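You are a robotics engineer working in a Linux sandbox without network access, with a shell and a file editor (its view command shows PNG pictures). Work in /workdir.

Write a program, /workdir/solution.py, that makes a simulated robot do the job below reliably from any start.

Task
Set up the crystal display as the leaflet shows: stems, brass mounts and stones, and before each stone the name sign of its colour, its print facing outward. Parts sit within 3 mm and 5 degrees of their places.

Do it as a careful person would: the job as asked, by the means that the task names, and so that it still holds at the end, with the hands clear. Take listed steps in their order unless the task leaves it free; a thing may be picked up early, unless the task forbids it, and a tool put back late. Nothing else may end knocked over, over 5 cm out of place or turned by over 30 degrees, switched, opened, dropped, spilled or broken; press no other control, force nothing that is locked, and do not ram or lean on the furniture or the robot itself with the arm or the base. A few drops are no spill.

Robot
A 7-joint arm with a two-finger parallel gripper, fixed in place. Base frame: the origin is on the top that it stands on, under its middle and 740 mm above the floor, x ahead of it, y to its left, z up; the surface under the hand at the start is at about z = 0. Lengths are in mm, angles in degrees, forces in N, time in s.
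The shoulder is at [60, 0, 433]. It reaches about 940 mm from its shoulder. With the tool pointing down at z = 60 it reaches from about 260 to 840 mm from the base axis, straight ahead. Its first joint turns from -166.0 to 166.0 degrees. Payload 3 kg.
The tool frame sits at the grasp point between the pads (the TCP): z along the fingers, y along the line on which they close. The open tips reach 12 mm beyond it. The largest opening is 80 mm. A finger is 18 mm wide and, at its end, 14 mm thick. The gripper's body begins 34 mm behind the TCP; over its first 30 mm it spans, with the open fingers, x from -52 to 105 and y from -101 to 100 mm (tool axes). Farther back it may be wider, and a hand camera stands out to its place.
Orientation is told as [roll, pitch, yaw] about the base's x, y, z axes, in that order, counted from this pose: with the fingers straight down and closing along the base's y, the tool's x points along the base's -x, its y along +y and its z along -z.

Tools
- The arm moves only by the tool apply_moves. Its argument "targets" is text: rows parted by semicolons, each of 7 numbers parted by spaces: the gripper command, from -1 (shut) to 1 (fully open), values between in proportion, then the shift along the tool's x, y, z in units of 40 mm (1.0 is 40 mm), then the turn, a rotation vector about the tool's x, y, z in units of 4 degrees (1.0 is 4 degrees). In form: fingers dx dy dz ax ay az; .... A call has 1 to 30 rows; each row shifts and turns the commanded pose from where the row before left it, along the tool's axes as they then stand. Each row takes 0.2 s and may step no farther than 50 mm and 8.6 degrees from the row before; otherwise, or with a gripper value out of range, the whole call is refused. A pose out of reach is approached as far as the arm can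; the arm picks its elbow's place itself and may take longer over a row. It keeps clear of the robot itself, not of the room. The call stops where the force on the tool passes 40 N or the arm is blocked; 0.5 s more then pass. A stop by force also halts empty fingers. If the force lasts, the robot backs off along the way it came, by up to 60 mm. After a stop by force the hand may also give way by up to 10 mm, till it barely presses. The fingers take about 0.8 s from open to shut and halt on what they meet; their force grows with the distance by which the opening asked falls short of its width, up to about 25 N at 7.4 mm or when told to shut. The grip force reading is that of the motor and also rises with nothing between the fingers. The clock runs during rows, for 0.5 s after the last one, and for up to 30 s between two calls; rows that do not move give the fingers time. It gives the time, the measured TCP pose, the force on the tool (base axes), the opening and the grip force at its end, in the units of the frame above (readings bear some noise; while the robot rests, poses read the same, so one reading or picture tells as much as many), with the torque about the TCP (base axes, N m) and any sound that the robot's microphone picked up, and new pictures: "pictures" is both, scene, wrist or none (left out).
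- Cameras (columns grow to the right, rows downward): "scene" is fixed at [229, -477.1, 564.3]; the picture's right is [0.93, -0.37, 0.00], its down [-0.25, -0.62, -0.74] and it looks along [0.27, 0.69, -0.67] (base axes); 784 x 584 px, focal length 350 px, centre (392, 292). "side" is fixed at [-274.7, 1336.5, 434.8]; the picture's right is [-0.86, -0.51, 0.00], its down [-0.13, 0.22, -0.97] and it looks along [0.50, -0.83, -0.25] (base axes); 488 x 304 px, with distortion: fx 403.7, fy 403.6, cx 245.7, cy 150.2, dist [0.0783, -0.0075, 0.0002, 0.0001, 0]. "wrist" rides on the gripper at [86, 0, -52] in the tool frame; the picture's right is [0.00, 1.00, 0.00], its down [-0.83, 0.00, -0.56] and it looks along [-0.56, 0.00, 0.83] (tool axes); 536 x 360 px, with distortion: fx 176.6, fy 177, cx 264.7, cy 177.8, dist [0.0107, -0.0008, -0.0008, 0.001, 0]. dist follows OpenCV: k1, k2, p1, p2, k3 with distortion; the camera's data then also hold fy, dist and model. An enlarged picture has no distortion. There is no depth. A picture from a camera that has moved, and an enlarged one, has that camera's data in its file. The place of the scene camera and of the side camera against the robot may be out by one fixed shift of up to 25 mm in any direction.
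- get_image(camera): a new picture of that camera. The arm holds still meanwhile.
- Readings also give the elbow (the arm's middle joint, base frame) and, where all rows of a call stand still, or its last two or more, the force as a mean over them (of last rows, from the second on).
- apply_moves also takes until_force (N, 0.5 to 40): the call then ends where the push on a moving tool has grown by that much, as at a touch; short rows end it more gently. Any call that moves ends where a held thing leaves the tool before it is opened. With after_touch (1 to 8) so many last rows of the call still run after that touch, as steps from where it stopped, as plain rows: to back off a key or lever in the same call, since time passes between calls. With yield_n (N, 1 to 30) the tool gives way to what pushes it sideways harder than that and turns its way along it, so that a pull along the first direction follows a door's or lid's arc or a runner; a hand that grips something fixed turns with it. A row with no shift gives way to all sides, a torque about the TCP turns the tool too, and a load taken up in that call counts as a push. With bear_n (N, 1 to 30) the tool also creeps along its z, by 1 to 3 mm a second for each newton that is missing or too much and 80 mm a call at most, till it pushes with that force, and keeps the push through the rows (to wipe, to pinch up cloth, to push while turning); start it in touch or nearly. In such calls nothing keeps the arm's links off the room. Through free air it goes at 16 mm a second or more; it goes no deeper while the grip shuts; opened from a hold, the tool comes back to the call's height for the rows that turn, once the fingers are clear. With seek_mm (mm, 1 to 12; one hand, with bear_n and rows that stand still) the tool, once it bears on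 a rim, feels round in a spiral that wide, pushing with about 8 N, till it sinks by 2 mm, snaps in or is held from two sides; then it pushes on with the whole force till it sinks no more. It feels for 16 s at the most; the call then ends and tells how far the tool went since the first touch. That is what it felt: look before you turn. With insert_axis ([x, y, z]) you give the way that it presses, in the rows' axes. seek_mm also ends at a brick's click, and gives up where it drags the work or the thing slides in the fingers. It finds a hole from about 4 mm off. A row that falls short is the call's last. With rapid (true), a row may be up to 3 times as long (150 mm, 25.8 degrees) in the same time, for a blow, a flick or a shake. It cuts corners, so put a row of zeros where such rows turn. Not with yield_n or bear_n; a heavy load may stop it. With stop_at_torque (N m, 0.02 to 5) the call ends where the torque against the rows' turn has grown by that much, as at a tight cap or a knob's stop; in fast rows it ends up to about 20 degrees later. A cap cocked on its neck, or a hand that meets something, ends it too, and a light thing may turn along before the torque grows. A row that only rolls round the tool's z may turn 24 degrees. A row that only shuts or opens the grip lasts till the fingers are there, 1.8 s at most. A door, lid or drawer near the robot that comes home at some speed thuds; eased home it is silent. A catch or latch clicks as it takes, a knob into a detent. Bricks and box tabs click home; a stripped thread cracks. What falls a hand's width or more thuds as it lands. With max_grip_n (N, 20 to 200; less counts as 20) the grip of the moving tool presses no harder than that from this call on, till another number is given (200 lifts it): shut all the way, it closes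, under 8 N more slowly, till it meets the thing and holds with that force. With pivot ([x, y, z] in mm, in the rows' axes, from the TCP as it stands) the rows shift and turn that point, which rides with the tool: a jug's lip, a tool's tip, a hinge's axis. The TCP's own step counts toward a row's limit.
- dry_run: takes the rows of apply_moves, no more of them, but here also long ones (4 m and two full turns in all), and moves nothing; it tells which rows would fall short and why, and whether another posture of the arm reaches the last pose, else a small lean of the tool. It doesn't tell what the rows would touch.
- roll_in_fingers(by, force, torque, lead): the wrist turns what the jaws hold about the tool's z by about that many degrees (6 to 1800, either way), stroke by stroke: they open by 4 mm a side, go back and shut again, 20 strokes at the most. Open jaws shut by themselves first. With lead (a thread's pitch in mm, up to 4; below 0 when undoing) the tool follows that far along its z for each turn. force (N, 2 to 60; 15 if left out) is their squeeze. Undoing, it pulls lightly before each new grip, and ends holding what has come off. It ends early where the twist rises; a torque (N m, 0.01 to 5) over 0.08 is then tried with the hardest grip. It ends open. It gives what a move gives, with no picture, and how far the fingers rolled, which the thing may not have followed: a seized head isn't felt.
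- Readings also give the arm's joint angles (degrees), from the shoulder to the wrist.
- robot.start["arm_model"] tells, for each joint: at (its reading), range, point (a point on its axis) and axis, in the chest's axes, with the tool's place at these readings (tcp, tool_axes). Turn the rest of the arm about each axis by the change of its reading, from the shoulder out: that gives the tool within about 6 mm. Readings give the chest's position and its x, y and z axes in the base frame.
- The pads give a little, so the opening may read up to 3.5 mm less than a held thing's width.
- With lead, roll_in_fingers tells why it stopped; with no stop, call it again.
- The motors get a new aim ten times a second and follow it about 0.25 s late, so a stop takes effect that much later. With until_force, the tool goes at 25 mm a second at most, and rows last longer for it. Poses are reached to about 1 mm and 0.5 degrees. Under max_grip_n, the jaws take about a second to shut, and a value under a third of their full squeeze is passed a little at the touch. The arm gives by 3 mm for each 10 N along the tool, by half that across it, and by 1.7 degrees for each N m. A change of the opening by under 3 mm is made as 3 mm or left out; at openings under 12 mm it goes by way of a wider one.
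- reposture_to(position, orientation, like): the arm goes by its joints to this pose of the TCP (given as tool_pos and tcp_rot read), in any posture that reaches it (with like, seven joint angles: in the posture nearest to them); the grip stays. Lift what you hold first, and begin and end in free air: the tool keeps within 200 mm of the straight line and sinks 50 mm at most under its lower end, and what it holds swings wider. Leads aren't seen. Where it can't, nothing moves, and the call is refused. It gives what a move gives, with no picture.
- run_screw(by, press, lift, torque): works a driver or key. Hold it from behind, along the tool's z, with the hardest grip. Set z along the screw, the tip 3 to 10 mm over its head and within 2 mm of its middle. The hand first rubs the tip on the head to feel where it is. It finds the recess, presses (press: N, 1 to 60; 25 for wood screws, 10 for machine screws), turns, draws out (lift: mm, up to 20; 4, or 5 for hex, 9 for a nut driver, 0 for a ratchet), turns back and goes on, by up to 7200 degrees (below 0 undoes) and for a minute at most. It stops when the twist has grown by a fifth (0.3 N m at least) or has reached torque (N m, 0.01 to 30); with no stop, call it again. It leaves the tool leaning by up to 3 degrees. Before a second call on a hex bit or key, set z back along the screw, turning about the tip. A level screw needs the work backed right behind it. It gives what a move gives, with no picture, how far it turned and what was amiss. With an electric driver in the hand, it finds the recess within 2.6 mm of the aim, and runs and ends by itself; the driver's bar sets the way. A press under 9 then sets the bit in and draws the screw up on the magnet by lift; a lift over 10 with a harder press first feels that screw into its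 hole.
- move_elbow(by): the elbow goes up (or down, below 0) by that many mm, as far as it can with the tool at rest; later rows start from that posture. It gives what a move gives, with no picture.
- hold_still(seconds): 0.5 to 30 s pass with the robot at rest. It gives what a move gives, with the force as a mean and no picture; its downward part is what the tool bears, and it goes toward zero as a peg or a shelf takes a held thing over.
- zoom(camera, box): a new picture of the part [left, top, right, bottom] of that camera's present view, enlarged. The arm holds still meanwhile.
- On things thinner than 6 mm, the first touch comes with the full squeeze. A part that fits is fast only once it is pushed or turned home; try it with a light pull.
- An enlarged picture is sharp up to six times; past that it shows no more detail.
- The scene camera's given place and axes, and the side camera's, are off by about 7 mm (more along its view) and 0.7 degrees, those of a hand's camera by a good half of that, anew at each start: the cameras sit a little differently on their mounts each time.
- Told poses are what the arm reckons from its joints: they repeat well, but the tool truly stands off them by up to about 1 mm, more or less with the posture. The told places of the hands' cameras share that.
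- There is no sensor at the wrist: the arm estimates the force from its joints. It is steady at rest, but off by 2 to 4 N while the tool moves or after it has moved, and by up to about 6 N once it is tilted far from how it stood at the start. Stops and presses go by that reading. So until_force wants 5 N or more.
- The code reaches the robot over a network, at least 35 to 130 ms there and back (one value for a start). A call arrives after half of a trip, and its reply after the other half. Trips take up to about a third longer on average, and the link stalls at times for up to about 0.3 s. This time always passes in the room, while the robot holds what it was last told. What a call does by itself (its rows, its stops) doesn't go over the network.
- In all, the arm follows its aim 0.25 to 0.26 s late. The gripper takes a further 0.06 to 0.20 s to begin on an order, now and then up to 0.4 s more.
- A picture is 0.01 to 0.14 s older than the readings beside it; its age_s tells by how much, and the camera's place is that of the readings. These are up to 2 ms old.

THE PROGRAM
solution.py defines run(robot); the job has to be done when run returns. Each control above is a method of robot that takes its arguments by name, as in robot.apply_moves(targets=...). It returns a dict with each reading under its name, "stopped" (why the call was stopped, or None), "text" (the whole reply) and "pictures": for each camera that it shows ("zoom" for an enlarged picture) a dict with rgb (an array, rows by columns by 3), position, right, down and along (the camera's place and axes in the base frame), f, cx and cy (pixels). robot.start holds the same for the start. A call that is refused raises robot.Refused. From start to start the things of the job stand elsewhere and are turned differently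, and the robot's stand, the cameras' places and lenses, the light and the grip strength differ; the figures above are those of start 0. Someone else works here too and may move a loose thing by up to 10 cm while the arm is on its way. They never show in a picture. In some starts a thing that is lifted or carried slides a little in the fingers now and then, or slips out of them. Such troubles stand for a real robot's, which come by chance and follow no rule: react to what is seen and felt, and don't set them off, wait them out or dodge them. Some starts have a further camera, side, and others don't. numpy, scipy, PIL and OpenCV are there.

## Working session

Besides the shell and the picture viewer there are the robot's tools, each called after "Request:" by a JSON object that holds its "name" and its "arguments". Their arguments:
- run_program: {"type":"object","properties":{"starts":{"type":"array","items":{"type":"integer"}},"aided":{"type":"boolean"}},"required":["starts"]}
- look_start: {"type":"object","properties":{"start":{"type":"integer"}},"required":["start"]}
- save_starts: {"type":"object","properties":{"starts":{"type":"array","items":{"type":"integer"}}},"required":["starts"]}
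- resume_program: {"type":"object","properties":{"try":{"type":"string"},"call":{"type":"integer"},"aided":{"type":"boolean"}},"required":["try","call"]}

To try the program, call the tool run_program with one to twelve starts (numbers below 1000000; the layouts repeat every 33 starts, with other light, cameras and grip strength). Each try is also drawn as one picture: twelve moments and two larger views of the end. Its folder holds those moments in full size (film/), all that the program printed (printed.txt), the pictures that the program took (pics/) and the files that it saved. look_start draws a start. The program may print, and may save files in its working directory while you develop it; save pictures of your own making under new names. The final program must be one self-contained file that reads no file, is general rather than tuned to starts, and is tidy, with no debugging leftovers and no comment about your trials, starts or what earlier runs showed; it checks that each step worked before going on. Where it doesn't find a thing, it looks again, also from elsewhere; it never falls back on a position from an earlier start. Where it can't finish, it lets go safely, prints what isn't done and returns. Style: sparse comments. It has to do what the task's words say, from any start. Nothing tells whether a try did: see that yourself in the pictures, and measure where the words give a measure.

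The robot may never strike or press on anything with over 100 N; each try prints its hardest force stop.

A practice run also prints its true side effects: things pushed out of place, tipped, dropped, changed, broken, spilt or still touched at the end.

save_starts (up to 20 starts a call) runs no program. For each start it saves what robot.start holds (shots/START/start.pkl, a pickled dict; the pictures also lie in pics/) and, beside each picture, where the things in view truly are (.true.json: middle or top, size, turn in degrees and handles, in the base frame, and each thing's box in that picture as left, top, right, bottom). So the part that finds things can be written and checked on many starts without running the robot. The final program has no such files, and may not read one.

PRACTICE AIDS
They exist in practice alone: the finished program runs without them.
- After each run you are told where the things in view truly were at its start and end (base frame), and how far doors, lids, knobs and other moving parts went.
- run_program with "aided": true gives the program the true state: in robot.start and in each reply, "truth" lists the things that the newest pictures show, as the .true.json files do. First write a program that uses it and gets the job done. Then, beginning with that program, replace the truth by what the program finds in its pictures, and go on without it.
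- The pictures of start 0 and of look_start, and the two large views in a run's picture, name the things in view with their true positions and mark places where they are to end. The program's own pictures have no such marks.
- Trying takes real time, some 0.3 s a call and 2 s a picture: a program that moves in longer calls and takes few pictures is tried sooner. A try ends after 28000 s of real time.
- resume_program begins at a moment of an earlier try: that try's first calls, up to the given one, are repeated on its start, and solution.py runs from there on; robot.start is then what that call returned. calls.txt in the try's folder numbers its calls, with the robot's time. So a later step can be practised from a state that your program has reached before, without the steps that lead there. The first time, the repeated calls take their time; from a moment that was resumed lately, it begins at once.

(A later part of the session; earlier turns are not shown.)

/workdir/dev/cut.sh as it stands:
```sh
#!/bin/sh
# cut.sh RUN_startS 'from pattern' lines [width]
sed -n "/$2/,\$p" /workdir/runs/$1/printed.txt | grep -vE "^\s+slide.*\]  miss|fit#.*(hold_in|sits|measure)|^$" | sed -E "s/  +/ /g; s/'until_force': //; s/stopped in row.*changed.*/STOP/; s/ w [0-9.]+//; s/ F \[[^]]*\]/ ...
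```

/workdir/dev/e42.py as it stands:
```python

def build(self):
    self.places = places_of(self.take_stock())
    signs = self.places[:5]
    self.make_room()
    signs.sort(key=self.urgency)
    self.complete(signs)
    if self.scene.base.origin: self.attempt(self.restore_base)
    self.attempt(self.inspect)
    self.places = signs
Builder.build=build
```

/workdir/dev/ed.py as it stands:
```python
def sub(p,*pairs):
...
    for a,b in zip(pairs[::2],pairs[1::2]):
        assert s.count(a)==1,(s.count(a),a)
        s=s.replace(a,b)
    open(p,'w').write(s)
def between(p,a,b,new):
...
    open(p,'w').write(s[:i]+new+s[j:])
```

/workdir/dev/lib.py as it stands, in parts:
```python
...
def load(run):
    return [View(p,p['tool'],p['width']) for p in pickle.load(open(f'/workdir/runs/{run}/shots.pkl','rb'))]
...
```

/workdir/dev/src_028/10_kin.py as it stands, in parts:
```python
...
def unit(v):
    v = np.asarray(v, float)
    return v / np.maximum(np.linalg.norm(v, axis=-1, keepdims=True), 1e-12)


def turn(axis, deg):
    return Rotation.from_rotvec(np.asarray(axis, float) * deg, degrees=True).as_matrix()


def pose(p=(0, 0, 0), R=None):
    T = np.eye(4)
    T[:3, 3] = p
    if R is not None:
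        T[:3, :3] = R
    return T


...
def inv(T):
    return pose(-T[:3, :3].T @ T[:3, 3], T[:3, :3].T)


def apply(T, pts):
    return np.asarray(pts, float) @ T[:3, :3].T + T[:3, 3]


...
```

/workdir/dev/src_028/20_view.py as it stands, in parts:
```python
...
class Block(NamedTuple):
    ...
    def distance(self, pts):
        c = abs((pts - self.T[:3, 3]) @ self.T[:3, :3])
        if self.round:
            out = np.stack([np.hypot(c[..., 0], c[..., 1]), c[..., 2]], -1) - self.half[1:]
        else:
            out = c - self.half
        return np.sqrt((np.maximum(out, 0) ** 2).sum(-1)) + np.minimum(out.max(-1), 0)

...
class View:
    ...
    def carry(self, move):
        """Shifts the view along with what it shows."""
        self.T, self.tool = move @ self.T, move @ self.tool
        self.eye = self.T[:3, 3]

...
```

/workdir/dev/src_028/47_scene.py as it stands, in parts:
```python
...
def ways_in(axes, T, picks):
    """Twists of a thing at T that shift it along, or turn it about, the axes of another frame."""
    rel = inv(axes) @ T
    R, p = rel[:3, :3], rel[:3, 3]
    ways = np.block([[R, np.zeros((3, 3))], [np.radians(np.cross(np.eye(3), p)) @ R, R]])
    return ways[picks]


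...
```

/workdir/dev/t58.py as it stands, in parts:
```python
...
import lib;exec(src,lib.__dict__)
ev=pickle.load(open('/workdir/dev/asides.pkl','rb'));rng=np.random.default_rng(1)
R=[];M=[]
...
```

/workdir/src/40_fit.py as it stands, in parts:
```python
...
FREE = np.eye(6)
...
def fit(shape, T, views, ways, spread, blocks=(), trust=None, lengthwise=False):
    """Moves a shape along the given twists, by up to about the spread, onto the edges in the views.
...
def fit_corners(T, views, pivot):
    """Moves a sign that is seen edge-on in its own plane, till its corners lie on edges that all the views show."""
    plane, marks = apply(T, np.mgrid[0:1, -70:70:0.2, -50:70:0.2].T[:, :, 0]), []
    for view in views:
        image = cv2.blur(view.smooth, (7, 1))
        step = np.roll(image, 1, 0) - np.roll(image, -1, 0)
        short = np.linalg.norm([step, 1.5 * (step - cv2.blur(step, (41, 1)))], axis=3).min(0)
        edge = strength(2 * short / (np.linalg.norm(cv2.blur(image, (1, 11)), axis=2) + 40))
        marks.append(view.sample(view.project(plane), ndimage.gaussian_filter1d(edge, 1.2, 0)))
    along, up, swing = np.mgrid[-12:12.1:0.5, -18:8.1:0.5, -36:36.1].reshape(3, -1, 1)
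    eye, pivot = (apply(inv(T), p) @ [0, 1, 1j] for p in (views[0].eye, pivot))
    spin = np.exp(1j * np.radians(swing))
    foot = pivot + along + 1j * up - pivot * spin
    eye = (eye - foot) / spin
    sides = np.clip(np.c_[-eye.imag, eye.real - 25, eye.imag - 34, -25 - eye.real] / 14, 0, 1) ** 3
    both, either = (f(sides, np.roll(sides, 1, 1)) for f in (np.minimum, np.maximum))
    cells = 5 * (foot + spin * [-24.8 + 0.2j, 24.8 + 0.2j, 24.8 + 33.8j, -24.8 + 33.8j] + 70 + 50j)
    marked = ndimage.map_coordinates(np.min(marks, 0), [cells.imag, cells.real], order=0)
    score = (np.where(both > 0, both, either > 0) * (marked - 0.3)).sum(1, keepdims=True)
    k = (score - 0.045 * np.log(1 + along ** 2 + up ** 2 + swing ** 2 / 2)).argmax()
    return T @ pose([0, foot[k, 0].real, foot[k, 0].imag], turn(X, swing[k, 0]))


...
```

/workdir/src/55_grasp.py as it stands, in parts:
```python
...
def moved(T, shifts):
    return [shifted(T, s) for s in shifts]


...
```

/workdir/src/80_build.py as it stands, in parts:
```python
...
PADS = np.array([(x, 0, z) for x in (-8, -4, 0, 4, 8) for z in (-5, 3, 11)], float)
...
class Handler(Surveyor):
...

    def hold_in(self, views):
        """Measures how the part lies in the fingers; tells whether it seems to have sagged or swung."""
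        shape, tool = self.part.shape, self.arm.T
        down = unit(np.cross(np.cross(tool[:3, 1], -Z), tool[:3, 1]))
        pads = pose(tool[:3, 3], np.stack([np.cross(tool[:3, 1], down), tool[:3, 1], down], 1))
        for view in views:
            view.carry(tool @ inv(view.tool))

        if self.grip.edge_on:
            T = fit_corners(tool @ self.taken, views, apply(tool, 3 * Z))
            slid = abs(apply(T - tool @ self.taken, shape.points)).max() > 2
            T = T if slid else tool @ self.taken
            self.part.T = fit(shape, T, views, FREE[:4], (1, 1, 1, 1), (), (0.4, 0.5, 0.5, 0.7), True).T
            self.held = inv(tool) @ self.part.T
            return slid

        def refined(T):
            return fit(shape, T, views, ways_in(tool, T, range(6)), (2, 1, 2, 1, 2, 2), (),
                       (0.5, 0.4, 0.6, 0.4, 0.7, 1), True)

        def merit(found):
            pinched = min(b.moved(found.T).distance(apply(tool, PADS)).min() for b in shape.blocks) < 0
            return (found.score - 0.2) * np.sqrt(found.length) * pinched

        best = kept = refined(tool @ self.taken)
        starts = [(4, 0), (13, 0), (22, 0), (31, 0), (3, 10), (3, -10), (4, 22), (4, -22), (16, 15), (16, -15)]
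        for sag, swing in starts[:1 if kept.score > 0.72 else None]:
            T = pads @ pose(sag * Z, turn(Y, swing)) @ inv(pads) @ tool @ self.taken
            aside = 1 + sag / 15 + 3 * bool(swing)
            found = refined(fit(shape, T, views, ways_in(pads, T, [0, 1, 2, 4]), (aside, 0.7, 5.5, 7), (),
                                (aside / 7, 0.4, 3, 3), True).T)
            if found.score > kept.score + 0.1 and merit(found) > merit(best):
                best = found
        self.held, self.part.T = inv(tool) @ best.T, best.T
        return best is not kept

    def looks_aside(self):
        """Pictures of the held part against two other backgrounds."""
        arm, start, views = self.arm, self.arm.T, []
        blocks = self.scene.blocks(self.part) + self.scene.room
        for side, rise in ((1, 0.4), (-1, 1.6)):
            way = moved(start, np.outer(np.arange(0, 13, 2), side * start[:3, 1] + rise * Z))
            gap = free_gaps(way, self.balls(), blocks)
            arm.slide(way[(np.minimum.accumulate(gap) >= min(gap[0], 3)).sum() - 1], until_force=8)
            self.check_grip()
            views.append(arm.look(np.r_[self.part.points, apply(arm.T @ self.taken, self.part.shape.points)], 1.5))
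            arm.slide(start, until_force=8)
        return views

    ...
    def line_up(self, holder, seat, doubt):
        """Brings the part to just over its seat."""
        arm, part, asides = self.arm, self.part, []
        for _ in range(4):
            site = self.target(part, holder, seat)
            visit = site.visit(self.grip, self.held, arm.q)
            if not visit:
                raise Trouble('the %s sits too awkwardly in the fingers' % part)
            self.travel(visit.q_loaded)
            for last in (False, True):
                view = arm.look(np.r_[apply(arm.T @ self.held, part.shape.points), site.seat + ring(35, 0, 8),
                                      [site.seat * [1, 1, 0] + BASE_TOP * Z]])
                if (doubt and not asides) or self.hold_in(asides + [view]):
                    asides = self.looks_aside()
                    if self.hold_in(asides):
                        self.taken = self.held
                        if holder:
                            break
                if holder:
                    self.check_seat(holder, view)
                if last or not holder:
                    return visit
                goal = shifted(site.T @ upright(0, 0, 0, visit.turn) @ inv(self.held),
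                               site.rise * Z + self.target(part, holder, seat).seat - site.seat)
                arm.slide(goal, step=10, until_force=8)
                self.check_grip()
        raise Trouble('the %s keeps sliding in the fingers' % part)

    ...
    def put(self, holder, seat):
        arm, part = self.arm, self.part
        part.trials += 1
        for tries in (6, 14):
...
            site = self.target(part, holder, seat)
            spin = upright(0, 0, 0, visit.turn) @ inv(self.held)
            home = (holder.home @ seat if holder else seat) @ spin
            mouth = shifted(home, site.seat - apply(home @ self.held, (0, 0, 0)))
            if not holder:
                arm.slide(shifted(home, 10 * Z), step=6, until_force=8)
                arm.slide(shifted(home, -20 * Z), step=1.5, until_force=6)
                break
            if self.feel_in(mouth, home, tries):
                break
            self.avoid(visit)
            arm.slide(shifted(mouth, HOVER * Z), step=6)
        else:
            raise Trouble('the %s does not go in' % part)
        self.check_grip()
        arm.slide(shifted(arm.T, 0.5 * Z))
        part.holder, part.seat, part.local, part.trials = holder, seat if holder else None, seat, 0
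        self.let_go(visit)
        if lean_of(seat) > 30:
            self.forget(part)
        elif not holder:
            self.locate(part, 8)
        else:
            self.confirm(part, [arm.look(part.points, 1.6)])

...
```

```bash
cd /workdir && cat > /tmp/e.py <<'E'
import sys;sys.path.insert(0,'/workdir/dev')
from ed import *
sub('40_fit','(41, 1)','(31, 1)','2 * short','1.6 * short')
between('80_build','    def hold_in(self, views):','    def looks_aside(self):','''    def hold_in(self, views):
        """Measures how the part lies in the fingers; tells whether it seems to have slid or swung."""
        shape, tool = self.part.shape, self.arm.T
        for view in views:
            view.carry(tool @ inv(view.tool))
        if self.grip.edge_on:
            T = fit_corners(tool @ self.taken, views, apply(tool, 3 * Z))
            T = fit(shape, T, views, FREE[:4], (1, 1, 1, 1), (), (0.4, 0.5, 0.5, 0.7), True).T
            slid = abs(apply(T - tool @ self.taken, shape.points)).max() > 3
        else:
            T, slid = self.fit_hold(shape, tool, views)
        self.held, self.part.T = inv(tool) @ T, T
        return slid

    def fit_hold(self, shape, tool, views):
        down = unit(np.cross(np.cross(tool[:3, 1], -Z), tool[:3, 1]))
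        pads = pose(tool[:3, 3], np.stack([np.cross(tool[:3, 1], down), tool[:3, 1], down], 1))

        def refined(T):
            return fit(shape, T, views, ways_in(tool, T, range(6)), (2, 1, 2, 1, 2, 2), (),
                       (0.5, 0.4, 0.6, 0.4, 0.7, 1), True)

        def merit(found):
            pinched = min(b.moved(found.T).distance(apply(tool, PADS)).min() for b in shape.blocks) < 0
            return (found.score - 0.2) * np.sqrt(found.length) * pinched

        best = kept = refined(tool @ self.taken)
        starts = [(4, 0), (13, 0), (22, 0), (31, 0), (3, 10), (3, -10), (4, 22), (4, -22), (16, 15), (16, -15)]
        for sag, swing in starts[:1 if kept.score > 0.72 else None]:
            T = pads @ pose(sag * Z, turn(Y, swing)) @ inv(pads) @ tool @ self.taken
            aside = 1 + sag / 15 + 3 * bool(swing)
            found = refined(fit(shape, T, views, ways_in(pads, T, [0, 1, 2, 4]), (aside, 0.7, 5.5, 7), (),
                                (aside / 7, 0.4, 3, 3), True).T)
            if found.score > kept.score + 0.1 and merit(found) > merit(best):
                best = found
        return best.T, best is not kept

''')
sub('80_build','''                    asides = self.looks_aside()
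                    if self.hold_in(asides):''','''                    asides = self.looks_aside()
                    if self.hold_in(asides + [view] * self.grip.edge_on):''',
'''        for tries in (6, 14):
            visit = self.line_up(holder, seat, tries > 6 or self.grip.edge_on)''','''        for tries in (3, 4, 7) if self.grip.edge_on else (6, 14):
            visit = self.line_up(holder, seat, tries > 6 or self.grip.edge_on)''')
E
python /tmp/e.py; cat dev/ed.py; grep -n -B2 -A3 'def looks_aside' src/80_build.py; export OMP_NUM_THREADS=1; N=3 python dev/t58.py v
```

```text
def sub(p,*pairs):
    p='/workdir/'+(p if '/' in p else 'src/'+p+('' if p.endswith('.py') else '.py'));s=open(p).read()
    for a,b in zip(pairs[::2],pairs[1::2]):
        assert s.count(a)==1,(s.count(a),a)
        s=s.replace(a,b)
    open(p,'w').write(s)
def between(p,a,b,new):
    p='/workdir/'+(p if '/' in p else 'src/'+p+('' if p.endswith('.py') else '.py'));s=open(p).read();i=s.index(a);j=s.index(b,i) if b else len(s)
    open(p,'w').write(s[:i]+new+s[j:])
154-        return best.T, best is not kept
155-
156:    def looks_aside(self):
157-        """Pictures of the held part against two other backgrounds."""
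158-        arm, start, views = self.arm, self.arm.T, []
159-        blocks = self.scene.blocks(self.part) + self.scene.room
028_start70 #76 (8, 20) [(1, [13.0, -11.0, -19.0]), (3, [2.0, 4.0, -26.0])]
[] [1.   0.96 1.   0.96] [-0.19  0.07  0.33 -0.06] [0.45 0.32 0.37 0.62]
```

```bash
cd /workdir && python -c "
import json,glob
d=json.load(open(glob.glob('shots/18/pics/*scene*.true.json')[0]));print(d.keys());print({k:v for k,v in d.items() if k!='things'});print(d['things'][0],d['things'][3])"
```

```text
dict_keys(['time_s', 'things'])
{'time_s': 0.0}
{'name': 'short brass stem', 'centre': [310.0, 35.0, 42.0], 'size': [10.0, 10.0, 60.0], 'yaw': -90.0, 'tilt': 0, 'foot_top_z': [12.0, 72.0], 'box': [104, 292, 126, 303]} {'name': 'purple name sign', 'centre': [207.0, -460.0, 28.0], 'size': [50.0, 4.0, 34.0], 'yaw': -93.0, 'tilt': 0, 'foot_top_z': [11.0, 45.0], 'box': [355, 321, 382, 328]}
```

View /workdir/start0/pics/000_scene.png

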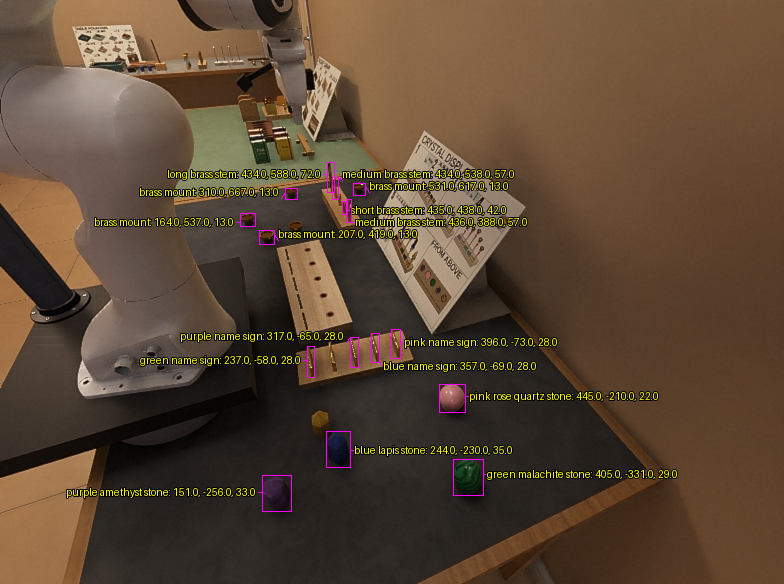

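```bash
cd /workdir && grep -n origin src/*.py; sed -n '1,76p' src/47_scene.py; sed -n '/^class Trouble/,$p' src/70_job.py
```

```text
src/10_kin.py:100:    origins, axes = [], []
src/10_kin.py:105:        origins.append(p)
src/10_kin.py:108:    return np.stack(origins, 1), np.stack(axes, 1)
src/30_shapes.py:118:# The base's frame: x from its front to its back, y to the left, origin under the middle.
src/47_scene.py:11:        self.origin, self.trials, self.unread = [], 0, False
src/50_plan.py:65:def carried(balls, origins, axes):
src/50_plan.py:66:    return balls[:, :3] @ axes.transpose(0, 2, 1) + origins[:, None]
src/90_run.py:151:            if not holder.origin:
src/90_run.py:154:                    holder.origin = [holder.T]
src/90_run.py:162:            shift = (base.origin[0] - base.T)[:3, 3] * [1, 1, 0]
src/90_run.py:243:            if self.scene.base.origin and not again:


# ---------------------------------------------------------------- what stands where

class Thing:
    """A shape at a pose, which is counted from its holder if it sits in one."""

    def __init__(self, shape, T, kind=None, colour=None, holder=None):
        self.shape, self.kind, self.colour = shape, kind, colour
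        self.holder, self.local, self.seat = holder, T, T if holder else None
        self.origin, self.trials, self.unread = [], 0, False

    @property
    def root(self):
        return self.holder.root if self.holder else self

    @property
    def home(self):
        """The pose if it and all under it sit true in their seats."""
        return self.holder.home @ self.seat if self.holder else self.local

    @property
    def sway(self):
        """How far the top of a seated part is to the side of where it should be."""
        return apply(self.T - self.home, self.shape.height * Z) * [1, 1, 0]

    @property
    def fallen(self):
        return lean_of(self.T) > 30 or (not self.holder and (self.T[2, 3] > 5 or self.kind.name in ('sign', 'stem')))

    def rests_on(self, other):
        return self is other or bool(self.holder and self.holder.rests_on(other))

    @property
    def T(self):
        return self.holder.T @ self.local if self.holder else self.local

    @T.setter
    def T(self, T):
        self.local = inv(self.holder.T) @ T if self.holder else T

    @property
    def blocks(self):
        return [b.moved(self.T) for b in self.shape.blocks]

    @property
    def points(self):
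        return apply(self.T, self.shape.points)

    @property
    def middle(self):
        return apply(self.T, self.shape.middle)

    def __str__(self):
        size = '%d mm ' % self.shape.height if self.kind.name == 'stem' else ''
        return size + (self.colour + ' ' if self.colour else '') + self.kind.name


def hue_and_chroma(rgb, grey):
    level = np.float32((rgb + 6) / (grey + 6))
    hue = cv2.cvtColor(level.reshape(-1, 1, 3), cv2.COLOR_RGB2HSV)[:, 0, 0].reshape(level.shape[:-1])
    return hue, np.ptp(np.log(level), axis=-1)


def hue_misses(hue):
    return abs(wrap(np.asarray(hue)[..., None] - np.array(list(HUES.values()))))


def silhouette(shape, T, view, corner=(0, 0), size=None):
    mask = np.zeros((view.size if size is None else size)[::-1], np.uint8)
    for body in shape.bodies:
        uv = np.int32(8 * (view.project(apply(T, body)) - corner))
        cv2.fillConvexPoly(mask, cv2.convexHull(uv), 1, shift=3)
    return mask > 0


class Trouble(Exception):
    """A step did not work as planned."""


class Mishap(Trouble):
    what = ''

    def __init__(self, part):
        super().__init__('the %s %s' % (part, self.what))
        self.part = part


class Missing(Mishap):
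    what = 'is not where it was'


class Askew(Mishap):
    what = 'sits askew'


FOUND = 0.45
SURVEY = np.array([0, -34, 0, 142, 0, 82, 0.0])
LETTERED = 0.03


class Surveyor:
    """Moves the wrist camera about and keeps the scene up to date."""

    def __init__(self, robot):
        self.arm = Arm(robot)
        self.scene, self.views, self.rng = None, [], np.random.default_rng(0)
        self.part = self.grip = self.held = self.taken = None
        self.last_seen, self.lost, self.failed = {}, [], []

    def balls(self):
        balls = hand_balls(self.arm.opening)
        return np.r_[balls, balls_of(self.part.shape, self.held)] if self.part else balls

    def gripping(self):
        return -min(3.8, self.grip.width / 2) < self.arm.opening - self.grip.width < 2.5

    def check_grip(self):
        part = self.part
        if part:
            part.T = self.arm.T @ self.held
            if not self.gripping():
                self.arm.open_to(0)
            if self.arm.opening < min(3.0, self.grip.width / 2):
                self.part = None
                raise Missing(part)

    def follow(self, way):
        for a, b in zip(way, way[1:]):
            for q in np.linspace(a, b, int(np.ceil((abs(b - a) / [45, 35, 45, 35, 50, 50, 120]).max())) + 1)[1:]:
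                there = self.arm.hop(q)
                self.check_grip()
                if not there or np.linalg.norm(link_frames([q, self.arm.q])[0][:, 3:5].T @ [1, -1], axis=0).max() > 45:
                    return False
        return True

    def travel(self, q):
        arm = self.arm
        for _ in range(4):
            blocks = self.scene.blocks(self.part) + self.scene.room
            way = Router(self.balls(), blocks, [self.scene.low]).route(arm.q, q)
            if way and self.follow(way):
                return
            if arm.stopped:
                raise Trouble('stopped on the way: %s' % arm.stopped)
            if not way:
                arm.slide(shifted(arm.T, 30 * Z), until_force=15)
        if arm.miss(tool_pose(q)) > 6:
            raise Trouble('found no way')

    def see(self, pts, distance=260.0, wish=along(-Z, 70), stay=0.0, border=1.15):
        """A picture of some points, wide if no border is given; the arm stays if it sees them from near enough."""
        eye = self.arm.T @ CAMERA
        c = apply(inv(eye), pts)
        near = [b.moved(self.arm.T).grown(4) for b in hand_blocks(self.arm.opening)] + STAND
        inner = (pts + 3 * pts.mean(0)) / 4
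        if not ((abs(c[:, :2]) < c[:, 2:] * [1.4, 0.95]).all() and np.linalg.norm(c, axis=1).mean() < stay
                and not any(b.hides(eye[:3, 3], pts).any() for b in near)
                and not any(b.grown(6).hides(eye[:3, 3], inner).any() for b in self.scene.blocks())):
            q = plan_view(self.scene, pts, distance, self.arm.q, self.balls(), wish)
            if q is None:
                raise Trouble('found no place to look from')
            self.travel(q)
        return self.arm.look(pts if border else None, border)

    def sweep(self, near=None, known=(), reach=540.0, nooks=False):
        """Wide pictures of what the known views don't show of the mat, those near a point first."""
        scene = self.scene
        pts = mat_grid(scene.table, 10, 35.0, 25).reshape(-1, 3)
        for thing in scene.things[1:] if nooks else ():
            x, y, _ = thing.shape.blocks[0].half
            rim = apply(thing.T, frame(-x - 6, x + 6, -y - 6, y + 6, 6))
            top = level_grid(thing.T, (10 - x, x), (10 - y, y), thing.shape.height + 5, 30.0)
            pts = np.r_[pts, top.reshape(-1, 3), np.linspace(rim, np.roll(rim, 1, 0), 8, False).reshape(-1, 3)]
        pts = pts[np.min([b.distance(pts) for b in scene.blocks()], 0) > (4 if nooks else 25)]
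        pts = pts[(apply(inv(scene.leaflet.T), pts)[:, 0] < 0) | (abs(apply(inv(scene.leaflet.T), pts)[:, 1]) > 230)]
        pts = pts[PLATE.grown(-30 * nooks * (X + Y)).distance(pts + 75 * Z) > 0]
        apart = np.linalg.norm(pts[:, None] - pts, axis=-1)

        def hidden(view):
            return ~view.sees(pts, scene.blocks()) | (np.linalg.norm(pts - view.eye, axis=1) > reach)

        todo, tries = np.all([np.ones(len(pts), bool)] + [hidden(v) for v in known], 0), np.zeros(len(pts))
        while todo.any():
            crowd = (apart < 110) @ todo.astype(int)
            merit = crowd if near is None else 4 * np.minimum(crowd, 15) - np.linalg.norm(pts - near, axis=1)
            k = np.where(todo, merit, -np.inf).argmax()
            if near is None and crowd[k] < 8:
                return
            patch = pts[todo & (apart[k] < 110)]
            tries += apart[k] < 60
            todo &= tries < 1 + nooks
            try:
                view = self.see(patch, 290 if nooks else 340, border=None)
            except Trouble:
                continue
            todo &= hidden(view)
            yield view

    def survey(self):
        arm = self.arm
        heading = np.degrees(np.arctan2(*(arm.T[:3, 3] - SHOULDER)[1::-1]))
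        arm.hop(np.r_[heading, SURVEY[1:]])
        for heading in np.linspace(-90, 90, 7)[::1 if heading < 0 else -1]:
            if arm.hop(np.r_[heading, SURVEY[1:]]):
                self.views.append(arm.look())
        self.scene = Scene(self.views)

    def calibrate(self):
        base = self.scene.base
        views = [self.see(base.points, far, along(base.T[:3, :3] @ way))
                 for far, way in ((260, (1, 0, -1.2)), (300, (0, 1, -3)), (240, (-1, 0, -2)), (300, (0, -1, -1.2)))]
        for spread in ((12, 12, 8, 3), (2, 2, 2, 1)):
            fits = [fit(BASE, base.T, [v], FREE[[0, 1, 2, 5]], spread, STAND) for v in views]
            good = [k for k, f in enumerate(fits) if f.score > 0.45]
            if len(good) < 3:
                raise Trouble('the base is not where it seemed')
            self.arm.error, base.T = calibrate([views[k] for k in good], [fits[k].T for k in good],
                                               self.arm.error, STAND)
            for view in self.views + views:
                view.mount(self.arm.error)
        self.views += list(self.sweep(known=self.views + views, reach=800.0))
        self.scene = Scene(self.views + views)
        self.scene.base.T = base.T

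    def refit(self, thing, views, spread, blocks=None):
        blocks = self.scene.blocks(thing) if blocks is None else blocks
        return fit(thing.shape, thing.T, views, level_ways(thing.shape, thing.T), spread, blocks)

    def find_again(self, thing):
        """Looks for a rack or the base that is not where it seemed."""
        scene, views = self.scene, []
        for view in self.sweep(thing.middle):
            views.append(view)
            found = find_block(thing.shape, views, scene.table, scene.mat, scene.blocks(thing, *scene.parts))
            if found.score > 0.62 and found.seen > 0.6:
                flip = thing.shape is not BASE and found.T[:3, 0] @ thing.T[:3, 0] < 0
                thing.T = found.T @ upright(0, 0, 0, 180 * flip)
                return
        raise Trouble('a rack or the base was not found')

    def see_rack(self, rack, height, wish):
        for again in (False, True):
            if again:
                self.find_again(rack)
            view = self.see(np.r_[rack.points, rack.points + (height - rack.shape.height) * Z], 300, wish())
            found = self.refit(rack, [view], (10, 10, 4))
            if found.score > 0.5:
                rack.T = found.T
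                return view
        raise Trouble('a rack was not found')

    def count_stems(self):
        rack = self.scene.stem_rack

        def wish():
            return along(rack.T[:3, 0] * np.sign(rack.T[:3, 0] @ (rack.middle - SHOULDER)) - 1.2 * Z, 25)

        view = self.see_rack(rack, 135, wish)
        merits = np.zeros((len(STEM_SEATS), len(STEM_LENGTHS)))
        for (i, seat), (length, kind) in itertools.product(enumerate(STEM_SEATS), STEMS.items()):
            found = fit(kind.shape, rack.T @ seat, [view], FREE[[0, 1, 3, 4]], (1, 1, 1, 1), rack.blocks)
            merits[i, np.equal(STEM_LENGTHS, length)] = (found.score - 0.4) * (length - 15)
        for i, k in zip(*optimize.linear_sum_assignment(-merits)):
            kind = STEMS[STEM_LENGTHS[k]]
            self.scene.parts.append(Thing(kind.shape, STEM_SEATS[i], kind, holder=rack))

    def count_signs(self):
        rack = self.scene.sign_rack
        if rack.T[:3, 0] @ self.scene.table[:3, 0] < 0:
            rack.T = rack.T @ upright(0, 0, 0, 180)
        signs = [Thing(SIGN.shape, seat, SIGN, holder=rack) for seat in SIGN_SEATS]
        self.scene.parts += signs
        view = self.see_rack(rack, 45, lambda: facing(-rack.T[:3, 0]))
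        misses = []
        for sign in signs:
            miss = self.print_misses(sign, view)
            for _ in range(2):
                if miss is None:
                    miss = self.print_misses(sign, self.see(sign.points, 250, facing(-sign.T[:3, 0])))
                if miss is None:
                    sign.local = sign.seat = sign.seat @ upright(0, 0, 0, 180)
            misses.append(np.full(len(HUES), 60.0) if miss is None else miss)
        for i, k in zip(*optimize.linear_sum_assignment(misses)):
            signs[i].colour = list(HUES)[k]

    def front(self, sign, view, low, high):
        """The colours of a band across a sign's front and how much lettering it bears, if the view shows it."""
        y, z = np.meshgrid(np.linspace(-20, 20, 41), np.linspace(low, high, 15))
        pts = apply(sign.T, np.c_[np.full(y.size, -2), y.ravel(), z.ravel()])
        pts = pts[view.sees(pts, self.scene.blocks(sign))]
        if len(pts) < 150 or unit(sign.middle - view.eye) @ sign.T[:3, 0] < 0.22:
            return None, 0.0
        rgb = view.colours(pts)
        return rgb, np.percentile(abs(np.diff(np.log(rgb.sum(1) + 20))), 85)

    def print_misses(self, sign, view):
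        """How far the hue of a sign's front is from each colour, or None if no print shows."""
        rgb, lettering = self.front(sign, view, 14, 28)
        if rgb is None:
            return None
        hue, chroma = hue_and_chroma(rgb, self.scene.mat)
        misses = np.median(hue_misses(hue[chroma >= np.median(chroma)]), 0)
        return misses if lettering > LETTERED or misses[:-1].min() < 20 else None

    def read_sign(self, sign, views):
        """Turns a sign's pose over so that its lettering is where the views show it, or else out of their sight."""
        readings = []
        for T in [sign.T] + [sign.T @ SIGN.shape.over(axis) for axis in (Z, X, Y)]:
            sign.T = T
            readings.append(max(((self.front(sign, v, 19.5, 24.5)[1], v, T) for v in views), key=lambda r: r[0]))
        lettering, view, T = max(readings, key=lambda r: r[0])
        sign.unread = lettering < 2 * LETTERED
        sign.T = min(readings, key=lambda r: r[0])[2] if sign.unread else T
        misses = None if sign.unread else self.print_misses(sign, view)
        if misses is not None:
            others = [p.colour for p in self.scene.parts if p.kind is SIGN and p is not sign]
            sign.colour = min((miss, c) for miss, c in zip(misses, HUES) if c not in others)[1]

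    def read_leaflet(self):
        leaflet = self.scene.leaflet
        lower = frame(0, SHEET_HEIGHT / 2, -SHEET_WIDTH / 2, SHEET_WIDTH / 2, 0)
        for far, aside in ((330, 0), (300, 0.4), (300, -0.4), (420, 0)):
            view = self.see(apply(leaflet.T @ SHEET, lower), far, along(leaflet.T[:3, :3] @ [1, aside, -0.9], 25))
            leaflet.T = self.refit(leaflet, [view], (12, 12, 2)).T
            design = read_design(view, leaflet.T)
            if design:
                return design
        raise Trouble('the leaflet could not be read')

    def forget(self, part):
        for thing in [p for p in self.scene.parts if p.rests_on(part)]:
            self.last_seen[thing.kind.name, thing.colour] = thing.middle
            self.lost.append((thing.kind, thing.colour))
            self.scene.parts.remove(thing)

    def twin(self, thing):
        return next((p for p in self.scene.parts if p.kind is thing.kind and p.colour and p.colour == thing.colour), None)

    def notice(self, view):
        """Adds the upright mounts and stones that a view shows unaccounted for; tells whether there were any."""
        scene, news = self.scene, False
        for blob in [b for b in Backdrop(scene, view).blobs() if b.grain < 2.5][:6]:
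            score, thing = scene.explain(blob, [view])
            if score < 0.42 or any(np.linalg.norm(p.middle - thing.middle) < 15 for p in scene.parts):
                continue
            twin = self.twin(thing)
            if twin:
                if twin.holder or twin is self.part or self.shown(twin, view):
                    continue
                scene.parts.remove(twin)
            scene.parts.append(thing)
            news = True
        return news

    def shown(self, part, view):
        """Whether a wide view shows something in a loose part's place, or None if that is out of its sight."""
        pts = (part.points[::3] + part.middle) / 2
        if not view.sees(pts, [b.grown(3) for b in self.scene.blocks(part)]).all():
            return None
        return bool((stands_out(view.colours(pts), self.scene.mat_in(view)) > 0.5).mean() >= 0.25)

    def miss(self, view):
        """Forgets the loose parts nearby that a wide view doesn't show in their places."""
        scene, count = self.scene, len(self.scene.parts)
        for part in [p for p in scene.parts if not p.holder and np.linalg.norm(p.middle - view.eye) < 330]:
            if self.shown(part, view) is False:
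                self.forget(part)
        return len(scene.parts) < count

    def gather(self, views):
        """Takes a closer look at whatever stands on the mat unaccounted for."""
        scene, spots = self.scene, []
        for blob in sorted((b for v in views for b in Backdrop(scene, v).blobs()), key=lambda b: b.grain):
            spot = blob.view.on_level(blob.uv, 22)[0]
            if all(np.linalg.norm(spot - s) > 35 for _, s in spots):
                score, thing = scene.explain(blob, views)
                if score > 0.12:
                    spots.append((score, thing.middle))
        for _, spot in sorted(spots, key=lambda s: (s[0] < 0.28, np.arctan2(s[1][1], s[1][0]))):
            if self.scene.missing() and all(np.linalg.norm(p.middle - spot) > 25 for p in scene.parts):
                self.notice(self.see(spot + corners(box((-45, -45, -25), (45, 45, 40))), 330, stay=600))

    def identify(self, spot, wanted):
        """Looks at a spot from three sides and adds the wanted part that is there, however it lies."""
        scene, backdrops = self.scene, []
        border = 1 + max(kind.shape.radius for kind, _ in wanted) / 22
        for _ in range(3):
            wish = unlike([spot - b.view.eye for b in backdrops])
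            backdrops.append(Backdrop(scene, self.see(spot + ring(25, 0, 8), 230, wish, border=border)))
        found = [(scene.pose_of(kind, spot, backdrops), kind, colour) for kind, colour in wanted]
        (score, overlap, T), kind, colour = max(found, key=lambda f: f[0][0] * f[0][1])
        if score > FOUND and score * overlap > 0.25:
            thing = Thing(kind.shape, T, kind, colour)
            if kind is SIGN:
                self.read_sign(thing, [b.view for b in backdrops])
            scene.parts.append(thing)

    def search(self, kind, colour):
        """Looks for a part, from where it was last seen outward; tells whether it turned up."""
        before, spots = self.scene.missing().count((kind, colour)), []
        near = self.last_seen.get((kind.name, colour), self.scene.base.middle) * [1, 1, 0]
        for view in self.sweep(near, reach=420.0, nooks=True):
            self.miss(view)
            for blob in Backdrop(self.scene, view).blobs(on_wood=True)[:4]:
                wanted = [w for k, w in enumerate(self.scene.missing())
                          if may_be(*w, blob.colour) and w not in self.scene.missing()[:k]]
                if (wanted and blob.grain < 3 and COVERED.distance(blob.spot) > 0
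                        and all(np.linalg.norm(blob.spot - s) > 25 for s in spots)):
                    spots.append(blob.spot)
                    with contextlib.suppress(Trouble):
                        self.identify(blob.spot, wanted)
                if self.scene.missing().count((kind, colour)) < before:
                    return True
        return False

    def recover(self):
        """Looks for what has just gone astray, which may lie in the way."""
        while self.lost and not self.part:
            wanted = self.lost.pop()
            if wanted in self.scene.missing():
                self.search(*wanted)

    def take_stock(self):
        self.survey()
        self.calibrate()
        self.count_stems()
        design = self.read_leaflet()
        self.count_signs()
        self.gather(self.views)
        for view in self.sweep(self.scene.base.middle, self.views) if self.scene.missing() else ():
            self.gather([view])
            if not self.scene.missing():
                break
        self.lost = self.scene.missing()
        self.recover()
        return design
```

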